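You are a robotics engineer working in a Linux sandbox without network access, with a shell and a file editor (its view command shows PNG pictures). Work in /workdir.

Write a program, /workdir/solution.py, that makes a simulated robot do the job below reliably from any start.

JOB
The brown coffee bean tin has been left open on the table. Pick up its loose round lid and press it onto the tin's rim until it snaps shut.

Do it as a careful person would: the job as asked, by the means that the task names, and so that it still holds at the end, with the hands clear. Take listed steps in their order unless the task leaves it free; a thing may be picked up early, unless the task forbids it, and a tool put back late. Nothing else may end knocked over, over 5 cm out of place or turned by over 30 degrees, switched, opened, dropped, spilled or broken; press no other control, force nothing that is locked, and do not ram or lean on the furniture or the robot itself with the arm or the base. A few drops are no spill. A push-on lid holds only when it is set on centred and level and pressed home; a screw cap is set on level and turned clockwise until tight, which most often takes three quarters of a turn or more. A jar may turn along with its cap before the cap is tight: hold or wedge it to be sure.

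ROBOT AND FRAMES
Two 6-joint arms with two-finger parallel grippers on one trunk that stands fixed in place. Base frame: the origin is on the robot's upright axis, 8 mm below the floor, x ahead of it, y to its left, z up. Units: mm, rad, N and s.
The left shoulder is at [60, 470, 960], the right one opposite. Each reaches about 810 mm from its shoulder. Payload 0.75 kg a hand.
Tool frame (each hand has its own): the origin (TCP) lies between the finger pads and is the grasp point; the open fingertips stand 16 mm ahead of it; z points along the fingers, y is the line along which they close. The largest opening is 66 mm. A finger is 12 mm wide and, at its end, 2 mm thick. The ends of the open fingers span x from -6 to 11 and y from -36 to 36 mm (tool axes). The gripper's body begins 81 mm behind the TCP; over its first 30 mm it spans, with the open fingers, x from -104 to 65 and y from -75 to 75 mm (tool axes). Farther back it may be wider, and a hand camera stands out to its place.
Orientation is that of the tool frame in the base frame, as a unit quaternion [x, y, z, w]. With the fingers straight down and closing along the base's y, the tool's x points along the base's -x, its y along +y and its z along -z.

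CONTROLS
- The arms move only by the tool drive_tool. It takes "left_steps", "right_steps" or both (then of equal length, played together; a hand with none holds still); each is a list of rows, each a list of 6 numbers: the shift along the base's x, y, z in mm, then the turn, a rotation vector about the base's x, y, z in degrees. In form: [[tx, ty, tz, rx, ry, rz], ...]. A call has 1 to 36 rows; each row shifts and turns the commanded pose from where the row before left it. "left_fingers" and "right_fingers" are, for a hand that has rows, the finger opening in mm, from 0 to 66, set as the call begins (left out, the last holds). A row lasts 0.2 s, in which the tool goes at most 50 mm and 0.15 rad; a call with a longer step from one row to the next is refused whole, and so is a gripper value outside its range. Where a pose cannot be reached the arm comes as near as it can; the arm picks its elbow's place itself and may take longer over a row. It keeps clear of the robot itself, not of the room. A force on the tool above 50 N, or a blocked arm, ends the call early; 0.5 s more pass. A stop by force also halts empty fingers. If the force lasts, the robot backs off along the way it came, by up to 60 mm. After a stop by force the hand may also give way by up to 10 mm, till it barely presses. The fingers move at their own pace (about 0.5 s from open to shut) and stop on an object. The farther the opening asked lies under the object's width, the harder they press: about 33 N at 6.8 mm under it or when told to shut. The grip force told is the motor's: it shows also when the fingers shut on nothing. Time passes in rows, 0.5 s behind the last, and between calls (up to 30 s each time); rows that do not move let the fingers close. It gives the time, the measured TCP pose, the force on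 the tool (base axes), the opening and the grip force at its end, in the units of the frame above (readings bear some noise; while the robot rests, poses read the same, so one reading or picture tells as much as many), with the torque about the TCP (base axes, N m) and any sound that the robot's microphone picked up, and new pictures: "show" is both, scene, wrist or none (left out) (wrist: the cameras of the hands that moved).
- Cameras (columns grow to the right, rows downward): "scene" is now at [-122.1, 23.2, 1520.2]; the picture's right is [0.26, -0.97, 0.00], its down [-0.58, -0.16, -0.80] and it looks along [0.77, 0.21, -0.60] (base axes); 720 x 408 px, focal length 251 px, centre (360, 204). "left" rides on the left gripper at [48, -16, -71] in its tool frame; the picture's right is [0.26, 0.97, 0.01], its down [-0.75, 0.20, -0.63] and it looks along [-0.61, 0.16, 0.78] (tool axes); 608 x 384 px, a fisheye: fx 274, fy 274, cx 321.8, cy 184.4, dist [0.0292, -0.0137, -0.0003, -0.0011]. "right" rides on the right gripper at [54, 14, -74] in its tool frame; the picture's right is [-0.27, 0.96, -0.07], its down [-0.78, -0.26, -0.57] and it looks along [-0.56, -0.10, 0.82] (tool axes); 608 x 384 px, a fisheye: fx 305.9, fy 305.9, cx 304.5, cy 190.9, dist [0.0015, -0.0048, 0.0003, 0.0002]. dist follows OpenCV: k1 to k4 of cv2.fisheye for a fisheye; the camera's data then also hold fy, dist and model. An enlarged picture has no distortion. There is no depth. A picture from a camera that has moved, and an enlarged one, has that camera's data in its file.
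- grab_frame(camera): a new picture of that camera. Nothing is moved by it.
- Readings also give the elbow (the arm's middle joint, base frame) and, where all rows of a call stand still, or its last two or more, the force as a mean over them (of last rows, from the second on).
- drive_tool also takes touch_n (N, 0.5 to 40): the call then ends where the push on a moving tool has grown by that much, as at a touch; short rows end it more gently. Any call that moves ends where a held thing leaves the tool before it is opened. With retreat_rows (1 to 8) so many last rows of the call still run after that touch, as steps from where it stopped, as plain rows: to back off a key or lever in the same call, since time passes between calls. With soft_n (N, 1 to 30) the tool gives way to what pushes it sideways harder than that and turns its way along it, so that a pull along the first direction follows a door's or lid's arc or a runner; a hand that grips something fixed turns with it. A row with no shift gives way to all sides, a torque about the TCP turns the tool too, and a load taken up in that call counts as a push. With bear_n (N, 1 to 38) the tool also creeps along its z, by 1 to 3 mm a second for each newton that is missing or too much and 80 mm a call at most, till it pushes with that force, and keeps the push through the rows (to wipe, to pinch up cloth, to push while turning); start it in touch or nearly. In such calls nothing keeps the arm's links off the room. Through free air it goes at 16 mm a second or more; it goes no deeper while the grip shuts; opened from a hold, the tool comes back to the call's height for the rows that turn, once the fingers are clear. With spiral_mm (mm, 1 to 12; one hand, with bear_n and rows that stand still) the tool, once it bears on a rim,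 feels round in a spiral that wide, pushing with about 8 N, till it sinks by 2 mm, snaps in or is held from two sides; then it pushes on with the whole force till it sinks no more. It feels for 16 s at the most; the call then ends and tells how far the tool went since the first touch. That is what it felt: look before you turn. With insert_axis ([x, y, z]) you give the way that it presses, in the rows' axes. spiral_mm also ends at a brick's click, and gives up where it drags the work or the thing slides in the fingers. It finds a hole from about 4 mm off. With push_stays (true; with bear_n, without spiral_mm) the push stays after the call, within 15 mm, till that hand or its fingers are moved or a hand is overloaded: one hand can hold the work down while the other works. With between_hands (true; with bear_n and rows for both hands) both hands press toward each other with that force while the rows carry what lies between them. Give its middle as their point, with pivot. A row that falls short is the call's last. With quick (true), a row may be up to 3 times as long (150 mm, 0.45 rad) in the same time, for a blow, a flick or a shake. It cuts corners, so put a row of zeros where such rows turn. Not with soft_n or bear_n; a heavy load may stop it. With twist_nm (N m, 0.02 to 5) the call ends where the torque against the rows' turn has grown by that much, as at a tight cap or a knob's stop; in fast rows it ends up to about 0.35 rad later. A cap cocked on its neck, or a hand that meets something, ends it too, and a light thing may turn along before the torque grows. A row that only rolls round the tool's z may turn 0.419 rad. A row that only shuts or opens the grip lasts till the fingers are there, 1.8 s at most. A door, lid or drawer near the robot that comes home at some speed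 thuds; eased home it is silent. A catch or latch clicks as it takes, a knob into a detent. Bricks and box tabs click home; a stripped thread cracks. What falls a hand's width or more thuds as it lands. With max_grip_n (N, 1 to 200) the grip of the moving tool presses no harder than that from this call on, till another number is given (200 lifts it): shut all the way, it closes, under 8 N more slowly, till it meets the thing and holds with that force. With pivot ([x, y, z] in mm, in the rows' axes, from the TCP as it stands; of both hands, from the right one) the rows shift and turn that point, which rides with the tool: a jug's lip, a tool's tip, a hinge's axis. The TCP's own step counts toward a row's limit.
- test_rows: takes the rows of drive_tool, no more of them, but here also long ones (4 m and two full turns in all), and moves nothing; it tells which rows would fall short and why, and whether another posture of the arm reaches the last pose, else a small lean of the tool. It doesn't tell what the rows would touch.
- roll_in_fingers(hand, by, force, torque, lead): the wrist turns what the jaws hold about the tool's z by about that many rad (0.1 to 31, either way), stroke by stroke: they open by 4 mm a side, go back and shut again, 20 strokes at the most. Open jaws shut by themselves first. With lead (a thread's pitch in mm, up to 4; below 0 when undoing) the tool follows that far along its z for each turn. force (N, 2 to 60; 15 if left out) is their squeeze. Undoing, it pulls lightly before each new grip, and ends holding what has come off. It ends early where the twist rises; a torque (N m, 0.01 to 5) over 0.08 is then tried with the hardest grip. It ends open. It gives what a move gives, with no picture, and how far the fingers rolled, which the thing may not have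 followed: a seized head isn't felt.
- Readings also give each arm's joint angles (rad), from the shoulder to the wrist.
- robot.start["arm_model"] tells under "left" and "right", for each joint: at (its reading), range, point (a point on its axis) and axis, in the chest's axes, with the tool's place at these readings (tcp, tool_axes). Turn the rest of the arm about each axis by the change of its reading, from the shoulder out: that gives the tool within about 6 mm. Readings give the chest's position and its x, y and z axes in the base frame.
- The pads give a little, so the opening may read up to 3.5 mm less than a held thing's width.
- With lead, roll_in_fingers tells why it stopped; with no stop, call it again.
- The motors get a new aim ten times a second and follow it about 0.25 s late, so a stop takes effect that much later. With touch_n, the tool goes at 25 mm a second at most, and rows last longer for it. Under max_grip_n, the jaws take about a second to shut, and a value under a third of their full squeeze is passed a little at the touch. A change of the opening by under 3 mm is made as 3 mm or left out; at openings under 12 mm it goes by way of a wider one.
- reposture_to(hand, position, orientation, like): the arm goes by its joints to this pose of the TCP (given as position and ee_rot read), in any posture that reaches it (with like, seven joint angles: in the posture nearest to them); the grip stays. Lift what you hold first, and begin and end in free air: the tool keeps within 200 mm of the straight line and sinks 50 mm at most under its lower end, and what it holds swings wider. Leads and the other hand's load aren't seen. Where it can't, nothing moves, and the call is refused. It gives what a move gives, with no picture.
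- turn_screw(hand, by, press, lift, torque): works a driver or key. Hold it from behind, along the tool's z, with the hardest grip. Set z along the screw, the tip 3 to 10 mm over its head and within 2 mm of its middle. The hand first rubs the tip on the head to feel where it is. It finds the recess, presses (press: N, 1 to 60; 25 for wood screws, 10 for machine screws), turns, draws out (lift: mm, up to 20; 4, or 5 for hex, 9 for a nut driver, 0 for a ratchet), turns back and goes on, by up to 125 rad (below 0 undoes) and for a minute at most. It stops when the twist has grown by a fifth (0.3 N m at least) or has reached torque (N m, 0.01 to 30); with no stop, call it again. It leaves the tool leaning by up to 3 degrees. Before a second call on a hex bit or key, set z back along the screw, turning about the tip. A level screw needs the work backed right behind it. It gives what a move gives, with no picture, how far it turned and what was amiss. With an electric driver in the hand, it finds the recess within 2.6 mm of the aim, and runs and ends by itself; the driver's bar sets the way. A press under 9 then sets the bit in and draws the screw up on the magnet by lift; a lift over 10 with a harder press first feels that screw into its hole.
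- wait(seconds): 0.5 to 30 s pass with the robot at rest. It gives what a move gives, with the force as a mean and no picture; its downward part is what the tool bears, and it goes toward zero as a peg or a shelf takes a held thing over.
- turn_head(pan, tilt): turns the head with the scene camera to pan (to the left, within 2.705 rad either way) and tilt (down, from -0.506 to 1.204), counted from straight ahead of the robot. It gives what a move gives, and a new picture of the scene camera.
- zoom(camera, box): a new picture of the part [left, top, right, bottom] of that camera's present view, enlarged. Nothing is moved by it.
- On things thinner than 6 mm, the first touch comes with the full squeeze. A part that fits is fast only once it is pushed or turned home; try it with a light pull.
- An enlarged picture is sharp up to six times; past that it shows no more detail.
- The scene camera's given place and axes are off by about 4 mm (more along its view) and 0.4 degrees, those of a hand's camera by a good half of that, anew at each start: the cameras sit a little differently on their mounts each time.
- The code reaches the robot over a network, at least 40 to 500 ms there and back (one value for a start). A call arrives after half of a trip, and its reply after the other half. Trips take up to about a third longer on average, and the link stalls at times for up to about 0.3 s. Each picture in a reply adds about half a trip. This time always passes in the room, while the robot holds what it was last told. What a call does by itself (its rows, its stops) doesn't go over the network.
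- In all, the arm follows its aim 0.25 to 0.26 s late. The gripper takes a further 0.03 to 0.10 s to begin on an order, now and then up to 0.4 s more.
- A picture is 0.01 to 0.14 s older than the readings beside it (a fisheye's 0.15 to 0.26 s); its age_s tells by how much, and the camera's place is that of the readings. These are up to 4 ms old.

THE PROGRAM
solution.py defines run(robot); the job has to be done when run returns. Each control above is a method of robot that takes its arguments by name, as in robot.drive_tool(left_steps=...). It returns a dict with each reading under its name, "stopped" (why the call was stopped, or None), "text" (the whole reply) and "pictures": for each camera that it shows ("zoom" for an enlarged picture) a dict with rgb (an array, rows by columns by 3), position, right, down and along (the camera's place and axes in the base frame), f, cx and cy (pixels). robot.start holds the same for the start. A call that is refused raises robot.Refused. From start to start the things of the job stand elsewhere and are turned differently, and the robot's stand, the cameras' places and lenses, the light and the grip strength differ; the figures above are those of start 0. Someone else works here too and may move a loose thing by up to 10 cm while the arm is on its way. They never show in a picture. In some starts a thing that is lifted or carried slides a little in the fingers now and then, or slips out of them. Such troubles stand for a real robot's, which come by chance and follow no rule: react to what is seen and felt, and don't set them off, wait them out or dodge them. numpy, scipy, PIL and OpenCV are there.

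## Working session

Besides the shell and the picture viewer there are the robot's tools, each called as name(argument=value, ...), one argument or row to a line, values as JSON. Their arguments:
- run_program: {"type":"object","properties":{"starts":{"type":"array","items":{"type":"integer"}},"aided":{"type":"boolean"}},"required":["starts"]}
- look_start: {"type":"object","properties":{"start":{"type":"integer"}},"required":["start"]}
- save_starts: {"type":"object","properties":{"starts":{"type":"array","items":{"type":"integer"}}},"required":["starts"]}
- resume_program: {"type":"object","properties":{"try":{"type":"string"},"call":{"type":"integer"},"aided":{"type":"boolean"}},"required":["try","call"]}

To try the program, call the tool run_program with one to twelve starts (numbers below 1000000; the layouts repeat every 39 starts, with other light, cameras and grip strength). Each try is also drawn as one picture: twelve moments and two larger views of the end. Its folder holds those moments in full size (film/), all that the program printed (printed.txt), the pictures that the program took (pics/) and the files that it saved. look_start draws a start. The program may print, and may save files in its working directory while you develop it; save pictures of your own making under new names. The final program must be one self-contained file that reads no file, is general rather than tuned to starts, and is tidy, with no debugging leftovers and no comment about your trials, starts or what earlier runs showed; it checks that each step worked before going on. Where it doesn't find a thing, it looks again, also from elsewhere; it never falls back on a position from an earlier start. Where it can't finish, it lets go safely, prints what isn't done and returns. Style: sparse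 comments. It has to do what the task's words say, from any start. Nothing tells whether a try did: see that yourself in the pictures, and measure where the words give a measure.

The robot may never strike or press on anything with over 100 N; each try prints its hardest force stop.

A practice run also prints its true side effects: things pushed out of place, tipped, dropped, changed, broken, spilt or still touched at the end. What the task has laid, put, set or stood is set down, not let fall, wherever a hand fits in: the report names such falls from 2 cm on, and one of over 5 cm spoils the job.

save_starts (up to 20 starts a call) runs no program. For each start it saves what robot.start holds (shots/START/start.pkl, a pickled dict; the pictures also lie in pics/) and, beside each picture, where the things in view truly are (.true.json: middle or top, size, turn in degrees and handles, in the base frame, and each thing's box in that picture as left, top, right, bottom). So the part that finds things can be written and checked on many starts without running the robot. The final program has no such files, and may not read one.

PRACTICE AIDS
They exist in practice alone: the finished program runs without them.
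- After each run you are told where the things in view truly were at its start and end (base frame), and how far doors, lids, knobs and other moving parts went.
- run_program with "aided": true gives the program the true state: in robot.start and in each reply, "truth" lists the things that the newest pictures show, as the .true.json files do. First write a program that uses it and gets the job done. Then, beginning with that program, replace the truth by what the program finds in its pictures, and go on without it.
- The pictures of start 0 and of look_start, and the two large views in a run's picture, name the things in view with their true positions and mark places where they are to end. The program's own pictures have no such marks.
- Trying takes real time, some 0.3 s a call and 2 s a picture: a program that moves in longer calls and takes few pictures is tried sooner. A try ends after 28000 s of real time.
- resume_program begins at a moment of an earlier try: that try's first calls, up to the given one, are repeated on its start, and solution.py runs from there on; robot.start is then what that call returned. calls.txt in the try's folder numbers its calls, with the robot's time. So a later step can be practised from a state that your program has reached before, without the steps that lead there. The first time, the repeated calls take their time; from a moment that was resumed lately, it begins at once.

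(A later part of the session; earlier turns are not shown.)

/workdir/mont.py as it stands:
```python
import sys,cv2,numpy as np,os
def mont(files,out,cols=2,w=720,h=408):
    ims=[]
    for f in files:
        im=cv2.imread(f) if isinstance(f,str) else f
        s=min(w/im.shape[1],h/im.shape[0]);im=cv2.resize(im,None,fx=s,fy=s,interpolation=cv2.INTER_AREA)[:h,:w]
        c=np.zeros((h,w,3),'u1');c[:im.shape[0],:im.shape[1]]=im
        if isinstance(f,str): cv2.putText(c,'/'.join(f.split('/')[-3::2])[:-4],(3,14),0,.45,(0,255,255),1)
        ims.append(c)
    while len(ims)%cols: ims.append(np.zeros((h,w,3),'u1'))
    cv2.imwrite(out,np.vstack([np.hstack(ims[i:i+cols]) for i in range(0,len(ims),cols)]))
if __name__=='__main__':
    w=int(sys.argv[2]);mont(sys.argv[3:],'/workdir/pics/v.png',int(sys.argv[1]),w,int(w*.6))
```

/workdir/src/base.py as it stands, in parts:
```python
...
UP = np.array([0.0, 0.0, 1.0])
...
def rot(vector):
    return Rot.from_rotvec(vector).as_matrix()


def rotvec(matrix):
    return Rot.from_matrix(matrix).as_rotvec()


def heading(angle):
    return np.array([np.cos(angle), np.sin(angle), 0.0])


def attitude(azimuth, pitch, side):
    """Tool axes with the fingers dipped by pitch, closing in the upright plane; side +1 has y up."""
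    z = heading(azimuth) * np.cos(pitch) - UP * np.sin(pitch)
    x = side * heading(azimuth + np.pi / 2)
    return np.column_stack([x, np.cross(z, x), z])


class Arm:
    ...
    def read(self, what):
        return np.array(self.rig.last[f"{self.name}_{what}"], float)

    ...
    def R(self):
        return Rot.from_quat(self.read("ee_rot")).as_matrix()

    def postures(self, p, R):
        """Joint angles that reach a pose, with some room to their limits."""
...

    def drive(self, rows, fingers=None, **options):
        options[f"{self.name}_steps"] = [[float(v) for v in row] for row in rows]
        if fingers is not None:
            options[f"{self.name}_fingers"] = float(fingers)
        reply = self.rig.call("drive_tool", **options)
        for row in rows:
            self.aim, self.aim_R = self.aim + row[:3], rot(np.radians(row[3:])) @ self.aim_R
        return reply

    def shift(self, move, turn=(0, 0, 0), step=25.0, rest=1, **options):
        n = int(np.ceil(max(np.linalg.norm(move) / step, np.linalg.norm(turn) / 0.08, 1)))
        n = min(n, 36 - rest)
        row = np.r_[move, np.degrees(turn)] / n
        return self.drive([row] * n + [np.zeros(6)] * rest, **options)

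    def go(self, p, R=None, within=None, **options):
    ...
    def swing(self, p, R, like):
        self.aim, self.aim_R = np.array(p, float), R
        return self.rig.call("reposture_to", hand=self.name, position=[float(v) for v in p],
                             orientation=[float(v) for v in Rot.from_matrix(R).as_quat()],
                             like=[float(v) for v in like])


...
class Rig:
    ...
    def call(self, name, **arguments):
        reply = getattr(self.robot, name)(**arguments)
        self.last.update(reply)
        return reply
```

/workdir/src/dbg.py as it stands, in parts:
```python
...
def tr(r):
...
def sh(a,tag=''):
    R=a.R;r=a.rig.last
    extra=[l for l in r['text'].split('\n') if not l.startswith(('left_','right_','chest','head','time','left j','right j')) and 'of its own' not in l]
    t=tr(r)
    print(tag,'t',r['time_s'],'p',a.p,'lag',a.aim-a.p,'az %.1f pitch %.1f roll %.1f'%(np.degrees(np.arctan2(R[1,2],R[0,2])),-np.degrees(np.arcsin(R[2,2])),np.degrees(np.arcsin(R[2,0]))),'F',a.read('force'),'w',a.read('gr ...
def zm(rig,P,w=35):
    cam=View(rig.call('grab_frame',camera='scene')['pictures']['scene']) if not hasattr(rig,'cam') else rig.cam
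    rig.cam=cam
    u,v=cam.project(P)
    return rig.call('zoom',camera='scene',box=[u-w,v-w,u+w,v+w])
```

```bash
cd /workdir && r=$(ls -d runs/* | tail -1); head -6 $r/printed.txt | sed "s/, ('tin.*//" | cut -c1-200; python3 mont.py 3 600 $(ls $r/pics/*.png | grep -v 000_ | head -3) $(ls $r/pics/*.png | tail -9 | head -4) $(ls $r/pics/*.png | tail -2)
```

```text
 t 64.5 p [425.7  56.2 960.6] lag [ 0.   2.  38.2] az 39.6 pitch 16.9 roll -0.7 F [-1.6 -1.3 -9.8] w 10.5 33.5  [('lid', [475.0, 83.0, 948.0], 13)
 t 71.9 p [424.9  56.6 964.4] lag [ 0.8  1.6 34.4] az 40.6 pitch 23.3 roll -28.2 F [ 0.1 -2.5 -5.3] w 10.5 32.9  [('lid', [446.0, 112.0, 945.0], 142)
 t 80.0 p [425.8  57.9 979.4] lag [-0.1  0.3 19.4] az 40.0 pitch 15.4 roll -0.0 F [ 5.5  5.1 -1.1] w 10.5 32.5  [('lid', [475.0, 85.0, 968.0], 12)
80 t 85.1 p [ 480.3 -148.5  933.8] lag [ 1.1 -1.  21. ] az 40.0 pitch 16.2 roll 0.7 F [12.1 10.6 -8.5] w 10.5 32.7  [('lid', [531.0, -122.0, 918.0], 14)
50 t 87.8 p [ 479.8 -148.5  928.2] lag [ 1.3 -1.8  2.6] az 40.2 pitch 14.2 roll 0.7 F [2.6 1.3 6.7] w 10.5 33.4  [('lid', [531.0, -122.0, 914.0], 13)
40 t 90.7 p [ 480.6 -149.4  899. ] lag [ 0.3 -1.6  1.8] az 40.2 pitch 14.2 roll 0.8 F [4.1 2.6 7.3] w 10.5 33.0  [('lid', [531.0, -123.0, 885.0], 12)
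```

View /workdir/pics/v.png

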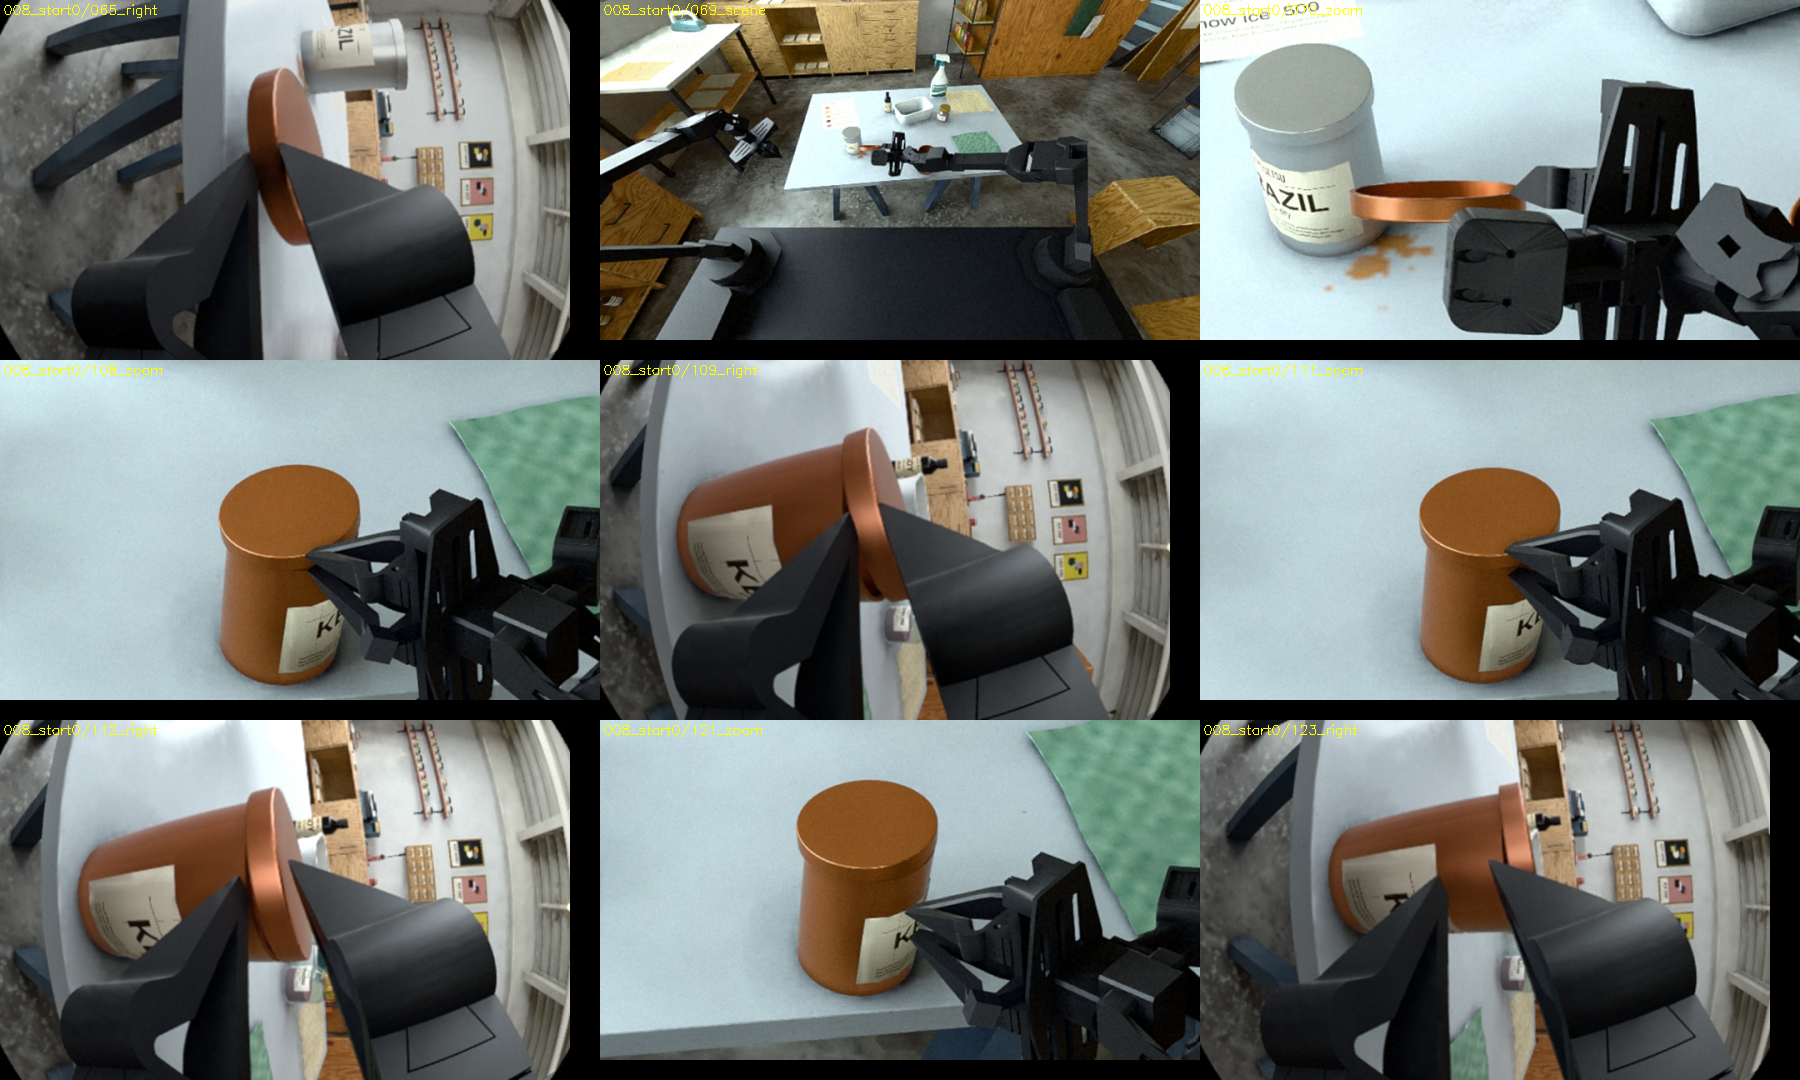

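```bash
cd /workdir && tail -16 runs/008_start0/calls.txt | tr '\n' ';'; cat > src/exp.py <<'E'
def run(robot):
    rig=Rig(robot);L,R=rig.left,rig.right
    R.aim=R.p+[3,1,4.3]
    tin=np.array([528,-124,844.])
    def lid():
        zm(rig,tin,30)
    h=heading(np.radians(30))
    for i in range(4):
        R.shift(-h*3+[0,0,1.5],step=2);lid();sh(R)
    rig.call('grab_frame',camera='right')
    R.drive([np.zeros(6)]*4,fingers=18);lid();sh(R);rig.call('grab_frame',camera='right')
    R.shift(-h*30+[0,0,12],step=2);lid();sh(R)
    rig.call('grab_frame',camera='right')
    R.shift([0,0,130])
    d=tin-R.shoulder;az=np.arctan2(d[1],d[0])
    M=attitude(az,np.radians(75),1)
    p=tin+[0,0,3]-14*M[:,2]
    q=R.postures(p+[0,0,100],M);print(np.array(q)*100,R.read('joint angles')*100)
    R.swing(p+[0,0,100],M,q[0]);sh(R)
    R.go(p+[0,0,15],M,fingers=0,within=2);lid();sh(R)
    for i in range(7):
        R.shift([0,0,-4]);lid();sh(R)
    for i in range(8):
        R.shift([0,0,-6]);sh(R)
    lid();sh(R)
    R.shift([0,0,150]);lid();sh(R)
E
cat src/base.py src/dbg.py src/exp.py > solution.py
```

```text
89 101.8 s zoom;90 102.9 s drive_tool;91 103.1 s zoom;92 103.3 s grab_frame;93 105.0 s drive_tool;94 105.2 s zoom;95 105.4 s grab_frame;96 107.2 s drive_tool;97 107.3 s zoom;98 109.0 s drive_tool;99 109.2 s zoom;100 110.9 s drive_tool;101 111.0 s zoom;102 112.8 s drive_tool;103 112.9 s zoom;104 113.1 s grab_frame;
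```

resume_program(
  try="008_start0",
  call=92,
  aided=true,
)

```text
start 0: the program ran to its end; ended at 147 s after 48 calls; force stops 0; side effects: kenya tin/cap on the floor; picture: runs/009_start0/film.png
truly, at the start (base frame, mm): kenya bean tin middle [528.0, -124.0, 786.0], turned -10.0 degrees; lid middle [517.0, 74.0, 734.0], turned -26.0 degrees; lid middle [656.0, 231.0, 841.0], turned -133.0 degrees; brazil bean tin middle [656.0, 231.0, 786.0], turned -133.0 degrees
truly, at the end (base frame, mm): kenya bean tin middle [575.0, -109.0, 786.0], turned -18.0 degrees; table wiping cloth middle [674.0, -411.0, 728.0], its own corners [[540.0, -326.0, 729.0], [587.0, -539.0, 729.0], [802.0, -493.0, 729.0], [755.0, -280.0, 729.0]], 100% lying open; lid middle [656.0, 231.0, 841.0], turned -133.0 degrees; brazil bean tin middle [656.0, 231.0, 786.0], turned -133.0 degrees; lid middle [908.0, -260.0, 812.0], turned -134.0 degrees; onion jar middle [908.0, -260.0, 772.0], turned -134.0 degrees; cutlery tub middle [939.0, -80.0, 767.0], turned -64.0 degrees
 -119.0, 786.0], 0)]
 t 132.9 p [ 529.3 -124.   868.2] lag [-1.6 -1.2 -4. ] az 36.8 pitch 74.0 roll 0.1 F [13.2 10.9 15.3] w 0.0 25.4  [('lid', [539.0, -116.0, 846.0], 12), ('tin', [557.0, -118.0, 786.0], 0)]
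 t 134.2 p [ 530.  -123.6  868.5] lag [-2.3 -1.6 -8.3] az 37.0 pitch 73.3 roll 0.2 F [12.5  9.6 17.7] w 0.0 25.9  [('lid', [540.0, -115.0, 846.0], 12), ('tin', [557.0, -118.0, 786.0], 0)]
 t 135.4 p [ 530.6 -123.2  868.1] lag [ -2.9  -2.  -11.9] az 36.7 pitch 72.8 roll 0.1 F [11.7  8.9 19. ] w 0.0 25.7  [('lid', [540.0, -115.0, 846.0], 12), ('tin', [557.0, -117.0, 786.0], 0)]
 t 136.7 p [ 532.5 -122.2  868.1] lag [ -4.8  -3.  -17.9] az 36.5 pitch 72.1 roll 0.0 F [10.3  8.  23. ] w 0.0 26.1  [('lid', [542.0, -114.0, 846.0], 12), ('tin', [559.0, -116.0, 786.0], 0)]
 t 137.8 p [ 533.8 -121.4  868.1] lag [ -6.1  -3.8 -23.9] az 36.5 pitch 71.6 roll 0.0 F [11.4  7.4 24.6] w 0.0 25.9  [('lid', [543.0, -113.0, 846.0], 12), ('tin', [560.0, -115.0, 786.0], 0)]
 t 138.8 p [ 535.2 -120.7  867.9] lag [ -7.5  -4.5 -29.7] az 36.5 pitch 70.8 roll 0.0 F [11.1  7.5 28.6] w 0.0 25.6  [('lid', [545.0, -112.0, 846.0], 12), ('tin', [561.0, -114.0, 786.0], 0)]
 t 139.9 p [ 536.9 -119.9  868. ] lag [ -9.2  -5.3 -35.8] az 36.3 pitch 70.2 roll -0.1 F [ 7.7  5.4 30.2] w 0.0 25.3  [('lid', [547.0, -111.0, 846.0], 12), ('tin', [563.0, -113.0, 786.0], 0)]
 t 140.9 p [ 538.6 -118.8  867.8] lag [-10.9  -6.4 -41.6] az 36.3 pitch 69.4 roll -0.1 F [ 6.6  6.9 33.3] w 0.0 25.8  [('lid', [549.0, -110.0, 846.0], 12), ('tin', [564.0, -112.0, 786.0], 0)]
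 t 142.0 p [ 540.1 -117.6  867.8] lag [-12.4  -7.6 -47.6] az 36.3 pitch 68.9 roll -0.1 F [ 5.1  3.4 35.4] w 0.0 25.7  [('lid', [550.0, -109.0, 846.0], 12), ('tin', [566.0, -111.0, 786.0], 0)]
 t 143.0 p [ 542.3 -116.8  867.5] lag [-14.6  -8.4 -53.3] az 36.2 pitch 68.1 roll -0.1 F [ 2.7  1.3 39.3] w 0.0 26.2  [('lid', [552.0, -108.0, 846.0], 12), ('tin', [567.0, -109.0, 786.0], 0)]
 t 144.1 p [ 543.2 -116.3  867.8] lag [-15.5  -8.9 -59.6] az 36.1 pitch 67.7 roll -0.1 F [-2.8 -3.6 38.9] w 0.0 25.6  [('lid', [553.0, -107.0, 846.0], 12), ('tin', [568.0, -109.0, 786.0], 0)]
 t 144.1 p [ 543.2 -116.3  867.8] lag [-15.5  -8.9 -59.6] az 36.1 pitch 67.7 roll -0.1 F [-2.8 -3.6 38.9] w 0.0 25.6  [('lid', [553.0, -107.0, 846.0], 12), ('tin', [568.0, -109.0, 786.0], 0)]
 t 146.4 p [ 524.  -127.3  923.9] lag [ 3.7  2.1 34.3] az 36.2 pitch 77.4 roll -0.1 F [-3.8 -2.3 -9.7] w 0.0 26.0  [('lid', [656.0, 231.0, 841.0], 0), ('tin', [575.0, -109.0, 786.0], 0)]
```

```bash
cd /workdir && r=$(ls -d runs/* | tail -1); head -20 $r/printed.txt | sed "s/\.0,/,/g; s/('tin',//; s/('lid',//" | cut -c1-220
```

```text
 t 104.7 p [ 480.5 -148.8  862.1] lag [ 0.3 -0.5  5.7] az 40.1 pitch 14.5 roll 0.9 F [3.3 3.6 4.3] w 10.5 33.2  [ [531, -121, 849.0], 11),  [529, -123, 786.0], 0)]
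 t 106.4 p [ 478.5 -150.5  860.8] lag [-0.3 -0.3  8.5] az 40.1 pitch 14.6 roll 0.8 F [ 9.7  6.4 -2.7] w 10.5 33.1  [ [529, -123, 848.0], 11),  [527, -125, 786.0], 0)]
 t 108.2 p [ 474.3 -153.2  855.5] lag [ 1.3  0.9 15.3] az 40.1 pitch 15.5 roll 0.9 F [ 0.6 -0.9 -3.3] w 0.0 25.5  [ [537, -117, 846.0], 13),  [554, -120, 786.0], 0)]
 t 109.7 p [ 473.  -154.1  854.1] lag [ 0.   0.3 18.2] az 40.1 pitch 15.8 roll 0.9 F [ 9.2  5.2 -4.3] w 0.0 25.8  [ [537, -117, 846.0], 13),  [554, -120, 786.0], 0)]
 t 111.6 p [ 473.2 -154.   854.6] lag [-0.2  0.2 17.7] az 40.2 pitch 15.7 roll 0.9 F [ 7.2  5.  -2.7] w 18.0 0.0  [ [537, -117, 846.0], 13),  [554, -120, 786.0], 0)]
 t 116.3 p [ 446.9 -170.   860.3] lag [ 0.1  1.2 24. ] az 40.1 pitch 16.3 roll 1.0 F [ 11.9   6.7 -11.4] w 18.0 0.1  [ [537, -117, 846.0], 13),  [554, -120, 786.0], 0)]
[[ 63.7  64.1   0.   96.9   0.  127.1 157.1]] [ 63.7   8.    0.  226.4 -12.6 -48.5 167.9]
 t 121.7 p [ 523.1 -127.6  952.2] lag [2.  1.4 8.3] az 36.4 pitch 76.2 roll 0.0 F [-21.2 -16.1  -5.8] w 18.0 0.0  [ [537, -117, 846.0], 13),  [554, -120, 786.0], 0)]
 t 126.5 p [ 524.5 -127.2  871.9] lag [ 3.2  2.  12.3] az 36.7 pitch 75.6 roll 0.1 F [-15.  -10.5  -2.7] w 0.0 26.0  [ [537, -117, 846.0], 13),  [554, -120, 786.0], 0)]
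 t 127.8 p [ 524.5 -127.2  871.9] lag [3.2 2.  8.3] az 36.7 pitch 75.6 roll 0.1 F [-8.9 -6.2  1.9] w 0.0 26.0  [ [537, -117, 846.0], 13),  [554, -120, 786.0], 0)]
 t 129.1 p [ 525.6 -126.2  872.2] lag [2.1 1.  4. ] az 37.1 pitch 75.1 roll 0.1 F [-2.1 -0.6  4.5] w 0.0 25.8  [ [537, -117, 846.0], 13),  [554, -120, 786.0], 0)]
 t 130.4 p [ 526.7 -125.4  869.2] lag [1.  0.2 3. ] az 37.1 pitch 74.9 roll 0.1 F [1.7 1.3 5.2] w 0.0 25.5  [ [537, -117, 846.0], 13),  [554, -120, 786.0], 0)]
 t 131.6 p [ 528.1 -124.7  868.5] lag [-0.4 -0.5 -0.3] az 37.1 pitch 74.4 roll 0.2 F [10.4  8.  12.1] w 0.0 26.2  [ [537, -117, 846.0], 13),  [555, -119, 786.0], 0)]
 t 132.9 p [ 529.3 -124.   868.2] lag [-1.6 -1.2 -4. ] az 36.8 pitch 74.0 roll 0.1 F [13.2 10.9 15.3] w 0.0 25.4  [ [539, -116, 846.0], 12),  [557, -118, 786.0], 0)]
 t 134.2 p [ 530.  -123.6  868.5] lag [-2.3 -1.6 -8.3] az 37.0 pitch 73.3 roll 0.2 F [12.5  9.6 17.7] w 0.0 25.9  [ [540, -115, 846.0], 12),  [557, -118, 786.0], 0)]
 t 135.4 p [ 530.6 -123.2  868.1] lag [ -2.9  -2.  -11.9] az 36.7 pitch 72.8 roll 0.1 F [11.7  8.9 19. ] w 0.0 25.7  [ [540, -115, 846.0], 12),  [557, -117, 786.0], 0)]
 t 136.7 p [ 532.5 -122.2  868.1] lag [ -4.8  -3.  -17.9] az 36.5 pitch 72.1 roll 0.0 F [10.3  8.  23. ] w 0.0 26.1  [ [542, -114, 846.0], 12),  [559, -116, 786.0], 0)]
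 t 137.8 p [ 533.8 -121.4  868.1] lag [ -6.1  -3.8 -23.9] az 36.5 pitch 71.6 roll 0.0 F [11.4  7.4 24.6] w 0.0 25.9  [ [543, -113, 846.0], 12),  [560, -115, 786.0], 0)]
 t 138.8 p [ 535.2 -120.7  867.9] lag [ -7.5  -4.5 -29.7] az 36.5 pitch 70.8 roll 0.0 F [11.1  7.5 28.6] w 0.0 25.6  [ [545, -112, 846.0], 12),  [561, -114, 786.0], 0)]
 t 139.9 p [ 536.9 -119.9  868. ] lag [ -9.2  -5.3 -35.8] az 36.3 pitch 70.2 roll -0.1 F [ 7.7  5.4 30.2] w 0.0 25.3  [ [547, -111, 846.0], 12),  [563, -113, 786.0], 0)]
```

```bash
cd /workdir && r=$(ls -d runs/* | tail -1); python3 mont.py 3 500 $(ls $r/pics/*zoom.png | head -3) $(ls $r/pics/*zoom.png | tail -2) $r/film/11*; grep -i "sound\|thud\|heard" $r/printed.txt | cut -c1-300
```

```text
(no output)
```

View /workdir/pics/v.png

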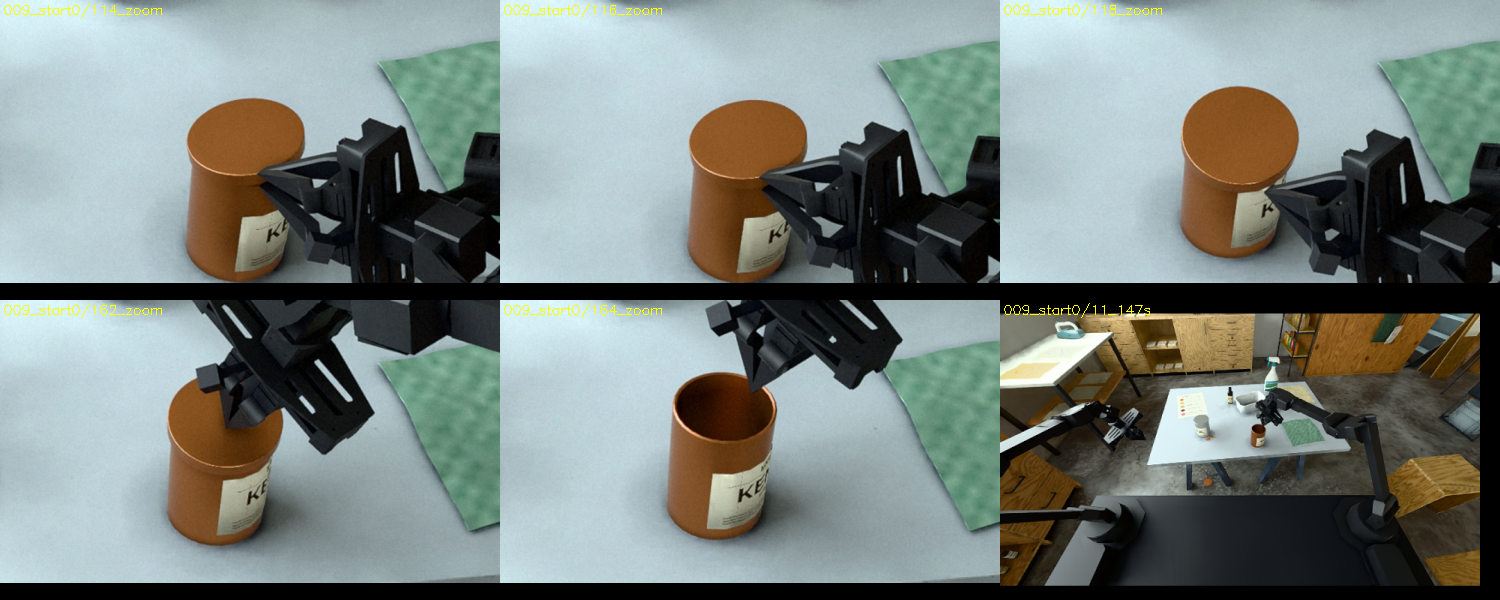

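```bash
cd /workdir && python3 - <<'E'
s=open('/workdir/src/base.py').read()
s=s.replace('''    def drive(self, rows''','''    def pose(self, q):
        s = self.sign
        out = heading(s * q[0])
        elbow = self.shoulder + self.upper * (out * np.sin(q[1] + self.crank) + UP * np.cos(q[1] + self.crank))
        F = rot(s * q[0] * UP) @ rot([0, q[1] + q[3] - np.pi / 2, 0])
        wrist = elbow + self.fore * F[:, 0]
        M = F @ rot([s * q[4], 0, 0]) @ rot([0, q[5], 0]) @ rot([s * q[6], 0, 0])
        return wrist + self.hand * M[:, 0], np.column_stack([-M[:, 2], M[:, 1], M[:, 0]])

    def drive(self, rows''')
open('/workdir/src/base.py','w').write(s)
E
cat > src/exp.py <<'E'
import pickle
def run(robot):
    rig=Rig(robot);L,R=rig.left,rig.right
    L.go(np.array([350,400,1060.]))
    log=[]
    for name,p,M in (('place',np.array([480,-150,900.]),attitude(np.radians(40),np.radians(10),1)),('press',np.array([520,-130,950.]),attitude(np.radians(36),np.radians(75),1))):
        q=R.postures(p,M);q=min(q,key=lambda q:abs(q[4]))
        R.swing(p+[0,0,100],M,q);R.go(p,M)
        qc=q.copy()
        step=np.array([.006,.008,0,.008,.008,.008,.008])
        for sg in [1]*4+[-1]*9+[1]*9+[-5,-5,5,5,0,0]:
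            qc=qc+sg*step
            R.go(*R.pose(qc),step=8)
            log.append((name,qc,R.read('joint angles'),R.p,R.R,R.read('force'),R.read('ft_torque')))
            print(name,sg,np.delete((R.read('joint angles')-q)*1000,2).round(),np.delete((qc-R.read('joint angles'))*1000,2).round(),R.pose(R.read('joint angles'))[0]-R.p)
    pickle.dump(log,open('log.pkl','wb'))
    print(' '*1500)
E
cat src/base.py src/dbg.py src/exp.py > solution.py
```

```text
(no output)
```

run_program(
  starts=[0,1,2],
  aided=true,
)

```text
start 0: the program ran to its end; ended at 91 s after 61 calls; force stops 0; side effects: none; picture: runs/010_start0/film.png
truly, at the start (base frame, mm): kenya bean tin middle [528.0, -124.0, 786.0], turned -10.0 degrees; lid middle [517.0, 74.0, 734.0], turned -26.0 degrees; lid middle [656.0, 231.0, 841.0], turned -133.0 degrees; brazil bean tin middle [656.0, 231.0, 786.0], turned -133.0 degrees
truly, at the end (base frame, mm): kenya bean tin middle [585.0, -112.0, 786.0], turned -21.0 degrees; lid middle [517.0, 74.0, 734.0], turned -26.0 degrees; table wiping cloth middle [674.0, -411.0, 728.0], its own corners [[540.0, -326.0, 729.0], [587.0, -539.0, 729.0], [802.0, -493.0, 729.0], [755.0, -280.0, 729.0]], 100% lying open; lid middle [656.0, 231.0, 841.0], turned -133.0 degrees; brazil bean tin middle [656.0, 231.0, 786.0], turned -133.0 degrees
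-5.   1.   4.   4.] [-0.7  0.5 -0.7]
press 1 [ -9.  12. -10. -12.  -8. -14.] [  3. -20.   2.   4.   0.   6.] [ 0.1 -0.5 -0.6]
press 1 [-2. 12.  6. -5. -5. -0.] [  2. -12.  -6.   5.   5.   0.] [-0.4  0.4 -0.4]
press 1 [ 4. 12. 11.  7. -0.  5.] [ 2. -4. -3.  1.  8.  3.] [-0.3  1.1  0.1]
press 1 [11. 17. 22.  9.  7. 13.] [ 1. -1. -6.  7.  9.  3.] [-0.3  0.3 -0.6]
press 1 [14. 26. 31. 23. 20. 17.] [ 4. -2. -7.  1.  4.  7.] [-0.1 -0.3 -0.4]
press 1 [23. 39. 36. 32. 35. 33.] [ 1. -7. -4. -0. -3. -1.] [-0.4  0.3  0.4]
press -5 [-3. 38. 13. -8. -5. -4.] [ -3. -46. -21.  -0.  -3.  -4.] [-0.1  0.6  0.2]
press -5 [-30.  -1. -25. -49. -45. -44.] [ -6. -47. -23.   1.  -3.  -4.] [-0.  -0.   0.5]
press 5 [ -7.  -2.  -1. -12. -17. -13.] [ 1. -6. -7.  4.  9.  5.] [-0.  -0.2 -0.2]
press 5 [23. 39. 32. 33. 34. 29.] [ 1. -7.  0. -1. -2.  3.] [-0.1  0.7  0.5]
press 0 [23. 39. 32. 33. 34. 29.] [ 1. -7.  0. -1. -2.  3.] [0.1 0.4 0.6]
press 0 [23. 39. 32. 33. 34. 29.] [ 1. -7.  0. -1. -2.  3.] [0.1 0.4 0.6]

start 1: the program ran to its end; ended at 107 s after 61 calls; force stops 0; side effects: none; picture: runs/010_start1/film.png
truly, at the start (base frame, mm): kenya bean tin middle [552.0, -267.0, 773.0], turned -158.0 degrees; lid middle [438.0, -21.0, 721.0], turned -136.0 degrees; table wiping cloth middle [556.0, -513.0, 716.0], its own corners [[428.0, -419.0, 716.0], [459.0, -634.0, 716.0], [677.0, -604.0, 716.0], [646.0, -388.0, 716.0]], 100% lying open; lid middle [659.0, 193.0, 828.0], turned -72.0 degrees
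truly, at the end (base frame, mm): kenya bean tin middle [552.0, -267.0, 773.0], turned -158.0 degrees; lid middle [438.0, -21.0, 721.0], turned -136.0 degrees; lid middle [659.0, 193.0, 828.0], turned -72.0 degrees; cutlery tub middle [807.0, -200.0, 754.0], turned -48.0 degrees; brazil bean tin middle [659.0, 193.0, 773.0], turned -72.0 degrees; soy sauce bottle middle [848.0, -17.0, 779.0], turned -111.0 degrees; table wiping cloth middle [556.0, -513.0, 716.0], its own corners [[428.0, -419.0, 716.0], [459.0, -634.0, 716.0], [677.0, -604.0, 716.0], [646.0, -388.0, 716.0]], 100% lying open
-20.   2.   3.   2.   7.] [-0.   0.8  0.3]
press 1 [ -9.   4.  -9. -12.  -2. -11.] [  3. -12.   1.   4.  -6.   3.] [-0.1  0.   0.1]
press 1 [-2.  4.  0. -1. -0. -4.] [ 2. -4. -0.  1.  0.  4.] [0.2 0.3 0.7]
press 1 [ 2.  9. 17.  7.  1. -0.] [ 4. -1. -9.  1.  7.  8.] [ 0.   0.4 -0.2]
press 1 [11. 20. 19. 12. 14. 15.] [ 1. -4. -3.  4.  2.  1.] [ 0.3 -0.   0.1]
press 1 [16. 27. 28. 19. 17. 17.] [ 2. -3. -4.  5.  7.  7.] [-0.1  0.5  0.3]
press 1 [23. 35. 36. 30. 28. 33.] [ 1. -3. -4.  2.  4. -1.] [-0.2  0.7  0.7]
press -5 [ -0.  37.   7. -10.  -0.   1.] [ -6. -45. -15.   2.  -8.  -9.] [-0.8  0.6  0. ]
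press -5 [-35.  -0. -28. -43. -46. -44.] [ -1. -48. -20.  -5.  -2.  -4.] [ 0.5 -0.2  0.9]
press 5 [ -9.  -1.   1. -10. -16. -14.] [ 3. -7. -9.  2.  8.  6.] [ 0.3 -0.  -0.3]
press 5 [21. 39. 29. 30. 36. 31.] [ 3. -7.  3.  2. -4.  1.] [0.8 0.2 0.5]
press 0 [21. 39. 29. 32. 38. 31.] [ 3. -7.  3. -0. -6.  1.] [0.3 0.3 0.5]
press 0 [21. 39. 29. 32. 38. 31.] [ 3. -7.  3. -0. -6.  1.] [0.3 0.3 0.5]

start 2: the program ran to its end; ended at 87 s after 61 calls; force stops 0; side effects: none; picture: runs/010_start2/film.png
truly, at the start (base frame, mm): kenya bean tin middle [504.0, -212.0, 787.0], turned -99.0 degrees; lid middle [491.0, -17.0, 735.0], turned -79.0 degrees; table wiping cloth middle [531.0, -522.0, 730.0], its own corners [[418.0, -411.0, 730.0], [418.0, -629.0, 730.0], [638.0, -629.0, 730.0], [638.0, -411.0, 730.0]], 100% lying open; lid middle [729.0, 161.0, 842.0], turned -108.0 degrees
truly, at the end (base frame, mm): kenya bean tin middle [508.0, -212.0, 787.0], turned -103.0 degrees; lid middle [491.0, -17.0, 735.0], turned -79.0 degrees; curry spoon middle [825.0, -194.0, 737.0], turned 136.0 degrees; lid middle [729.0, 161.0, 842.0], turned -108.0 degrees; cutlery tub middle [834.0, -184.0, 768.0], turned -44.0 degrees; curry spoon middle [860.0, -159.0, 737.0], turned 136.0 degrees; brazil bean tin middle [729.0, 161.0, 787.0], turned -108.0 degrees; fork middle [842.0, -176.0, 735.0], turned -44.0 degrees; table wiping cloth middle [531.0, -522.0, 730.0], its own corners [[418.0, -411.0, 730.0], [418.0, -629.0, 730.0], [638.0, -629.0, 730.0], [638.0, -411.0, 730.0]], 100% lying open; soy sauce bottle middle [919.0, -46.0, 793.0], turned -48.0 degrees
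[  0. -22.   1.   3.  -3.  -2.] [-0.3  0.6  0.3]
press 1 [ -7.   6. -10.  -7. -10.  -9.] [  1. -14.   2.  -1.   2.   1.] [-0.   0.7  0.5]
press 1 [-2.  6.  9. -3. -8. -6.] [ 2. -6. -9.  3.  8.  6.] [ 0.2 -0.1  0.2]
press 1 [ 4. 14.  9.  7.  0.  8.] [ 2. -6. -1.  1.  8.  0.] [0.2 0.4 0.2]
press 1 [12. 23. 15. 14. 11. 15.] [ 0. -7.  1.  2.  5.  1.] [ 0.1  0.2 -0.2]
press 1 [17. 30. 25. 21. 20. 20.] [ 1. -6. -1.  3.  4.  4.] [0.3 0.2 0. ]
press 1 [24. 35. 36. 26. 25. 34.] [ 0. -3. -4.  6.  7. -2.] [0.  0.1 0.4]
press -5 [-5. 37.  9. -1. -6. -6.] [ -1. -45. -17.  -7.  -2.  -2.] [-0.2  0.7  0.2]
press -5 [-33.  -3. -27. -43. -50. -44.] [ -3. -45. -21.  -5.   2.  -4.] [ 0.   0.5 -0.2]
press 5 [ -7.  -3.  -1.  -8. -13. -11.] [ 1. -5. -7. -0.  5.  3.] [-0.2  0.4 -0.3]
press 5 [21. 37. 32. 30. 27. 22.] [ 3. -5.  0.  2.  5. 10.] [0.2 0.  0.4]
press 0 [21. 37. 34. 30. 27. 24.] [ 3. -5. -2.  2.  5.  8.] [ 0.  -0.4 -0.3]
press 0 [21. 37. 34. 30. 27. 24.] [ 3. -5. -2.  2.  5.  8.] [ 0.  -0.4 -0.3]
```

```bash
cd /workdir && python3 -c "import matplotlib" ; python3 - <<'E'
import pickle,numpy as np,cv2
W=260
im=np.full((W*2,W*6,3),255,'u1')
for s,col in((0,(0,0,255)),(1,(0,160,0)),(2,(255,0,0))):
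    log=pickle.load(open(f'/workdir/runs/010_start{s}/log.pkl','rb'))
    for r,name in enumerate(('place','press')):
        l=[x for x in log if x[0]==name]
        qc=np.array([x[1] for x in l]);q=np.array([x[2] for x in l])
        if s==0: print(name,qc[0])
        for c,j in enumerate((0,1,3,4,5,6)):
            x=(qc[:,j]-qc[7,j])*1000;y=(qc[:,j]-q[:,j])*1000
            pts=np.stack([c*W+W/2+x*2.3,r*W+W/2-y*2.3],1).astype(int)
            for k in range(-50,51,10): cv2.line(im,(c*W+10,int(r*W+W/2-k*2.3)),(c*W+(W-10 if k==0 else 25),int(r*W+W/2-k*2.3)),(0,0,0))
            cv2.polylines(im,[pts],False,col,1,cv2.LINE_AA)
cv2.imwrite('/workdir/pics/v.png',im)
E
```

```text
place [ 0.62900503  0.48435038  0.          2.18287189 -0.08593978 -0.89955428
  1.62366902]
press [0.64320744 0.62298068 0.         1.05649779 0.0055469  1.22432566
 1.58823382]Traceback (most recent call last):
  File "<string>", line 1, in <module>
    import matplotlib
ModuleNotFoundError: No module named 'matplotlib'
```

View /workdir/pics/v.png

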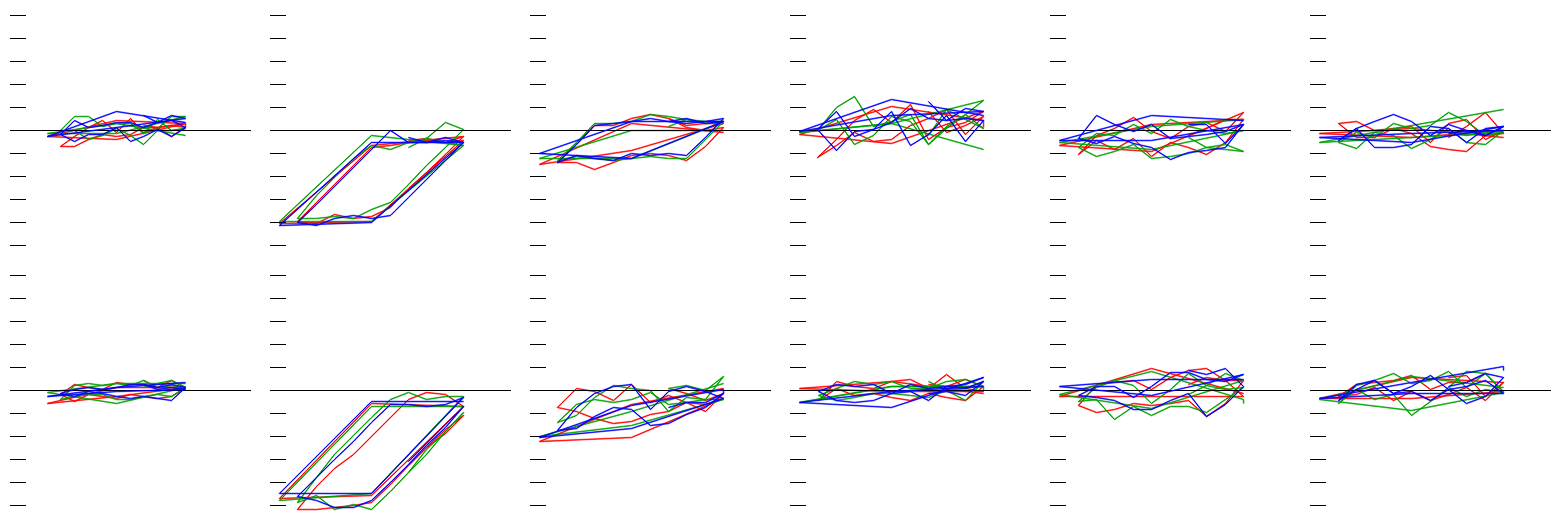

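```bash
cd /workdir && cat > src/exp.py <<'E'
import pickle,re
def run(robot):
    rig=Rig(robot);L,R=rig.left,rig.right
    log=[];rng=np.random.default_rng(int(L.p[0]))
    L.go(np.array([350,450,1100.]));R.go(np.array([350,-450,1100.]))
    for A in (L,R):
        for r,z,pitch in((350,1080,90),(480,1050,90),(600,1050,75),(700,1080,50),(730,1100,15),(600,1100,10),(430,1100,10)):
            az=A.sign*0.2
            p=A.shoulder*[1,1,0]+heading(az)*r+[0,0,z];M=attitude(az,np.radians(pitch),A.sign)
            q=A.postures(p,M)
            if not q: continue
            q=min(q,key=lambda q:abs(q[4]))
            A.swing(p,M,q)
            qc=q.copy()
            for a,b in((-1,-1),(-.3,1),(1,.3),(.3,-1),(-1,-.3),(1,1)):
                q0=A.read('joint angles')
                qc=qc+[a*.02,a*.065,0,b*.04,a*.02,-b*.02,a*.02]
                A.go(*A.pose(qc),step=10)
                log.append((A.name,qc,A.read('joint angles'),q0))
    pickle.dump(log,open('log.pkl','wb'))
    out=[]
    if abs(tr(robot.start)['lid']['centre'][0]-517)<3:
      for az in(0,20,35,50,65):
        for pitch in (0,10,20,30):
          for y in (-50,80):
            M=attitude(np.radians(az),np.radians(pitch),1)
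            rows=[[440-R.aim[0],y-R.aim[1],900-R.aim[2],*np.degrees(rotvec(M@R.aim_R.T))],[0,0,725-900,0,0,0]]+[[-6,0,0,0,0,0]]*30
            t=robot.test_rows(right_steps=[[float(v) for v in r] for r in rows])
            m=re.search(r'rows? (\d+)',t['text'])
            out.append((az,pitch,y,440-6*(int(m.group(1))-2) if m else None,t['text'][:130]))
      pickle.dump(out,open('reach.pkl','wb'))
E
cat src/base.py src/dbg.py src/exp.py > solution.py
```

```text
(no output)
```

run_program(
  starts=[0,9,21],
  aided=true,
)

```text
start 0: the program ran to its end; ended at 128 s after 112 calls; force stops 0; side effects: none; picture: runs/011_start0/film.png
truly, at the start (base frame, mm): kenya bean tin middle [528.0, -124.0, 786.0], turned -10.0 degrees; lid middle [517.0, 74.0, 734.0], turned -26.0 degrees; lid middle [656.0, 231.0, 841.0], turned -133.0 degrees; brazil bean tin middle [656.0, 231.0, 786.0], turned -133.0 degrees
truly, at the end (base frame, mm): kenya bean tin middle [528.0, -124.0, 786.0], turned -10.0 degrees; lid middle [656.0, 231.0, 841.0], turned -133.0 degrees; brazil bean tin middle [656.0, 231.0, 786.0], turned -133.0 degrees; table wiping cloth middle [674.0, -411.0, 728.0], its own corners [[540.0, -326.0, 729.0], [587.0, -539.0, 729.0], [802.0, -493.0, 729.0], [755.0, -280.0, 729.0]], 100% lying open
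truly, parts that move: spray bottle trigger turns from 0 (shut) to 20 (open) degrees: -0 at the start, -0 to -0 on the way, -0 at the end

start 9: the program ran to its end; ended at 131 s after 72 calls; force stops 0; side effects: none; picture: runs/011_start9/film.png
truly, at the start (base frame, mm): kenya bean tin middle [650.0, -208.0, 785.0], turned 0.0 degrees; lid middle [512.0, 31.0, 733.0], turned -92.0 degrees; table wiping cloth middle [597.0, -484.0, 727.0], its own corners [[476.0, -381.0, 727.0], [492.0, -599.0, 727.0], [711.0, -584.0, 727.0], [696.0, -367.0, 727.0]], 100% lying open; lid middle [690.0, 127.0, 840.0], turned -108.0 degrees; brazil bean tin middle [690.0, 127.0, 785.0], turned -108.0 degrees
truly, at the end (base frame, mm): kenya bean tin middle [650.0, -208.0, 785.0], turned 0.0 degrees; table wiping cloth middle [597.0, -484.0, 727.0], its own corners [[476.0, -381.0, 727.0], [492.0, -599.0, 727.0], [711.0, -584.0, 727.0], [696.0, -367.0, 727.0]], 100% lying open; lid middle [690.0, 127.0, 840.0], turned -108.0 degrees
truly, parts that move: spray bottle trigger turns from 0 (shut) to 20 (open) degrees: -0 at the start, -0 to -0 on the way, -0 at the end

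start 21: the program ran to its end; ended at 119 s after 72 calls; force stops 0; side effects: none; picture: runs/011_start21/film.png
truly, at the start (base frame, mm): kenya bean tin middle [692.0, -197.0, 781.0], turned 113.0 degrees; lid middle [544.0, 40.0, 729.0], turned -50.0 degrees; lid middle [694.0, 145.0, 837.0], turned -93.0 degrees; brazil bean tin middle [694.0, 145.0, 781.0], turned -93.0 degrees
truly, at the end (base frame, mm): kenya bean tin middle [692.0, -197.0, 781.0], turned 113.0 degrees; lid middle [694.0, 145.0, 837.0], turned -93.0 degrees; table wiping cloth middle [662.0, -450.0, 724.0], its own corners [[533.0, -356.0, 724.0], [566.0, -572.0, 724.0], [783.0, -540.0, 724.0], [751.0, -325.0, 724.0]], 100% lying open
truly, parts that move: spray bottle trigger turns from 0 (shut) to 20 (open) degrees: -0 at the start, -0 to -0 on the way, -0 at the end
```

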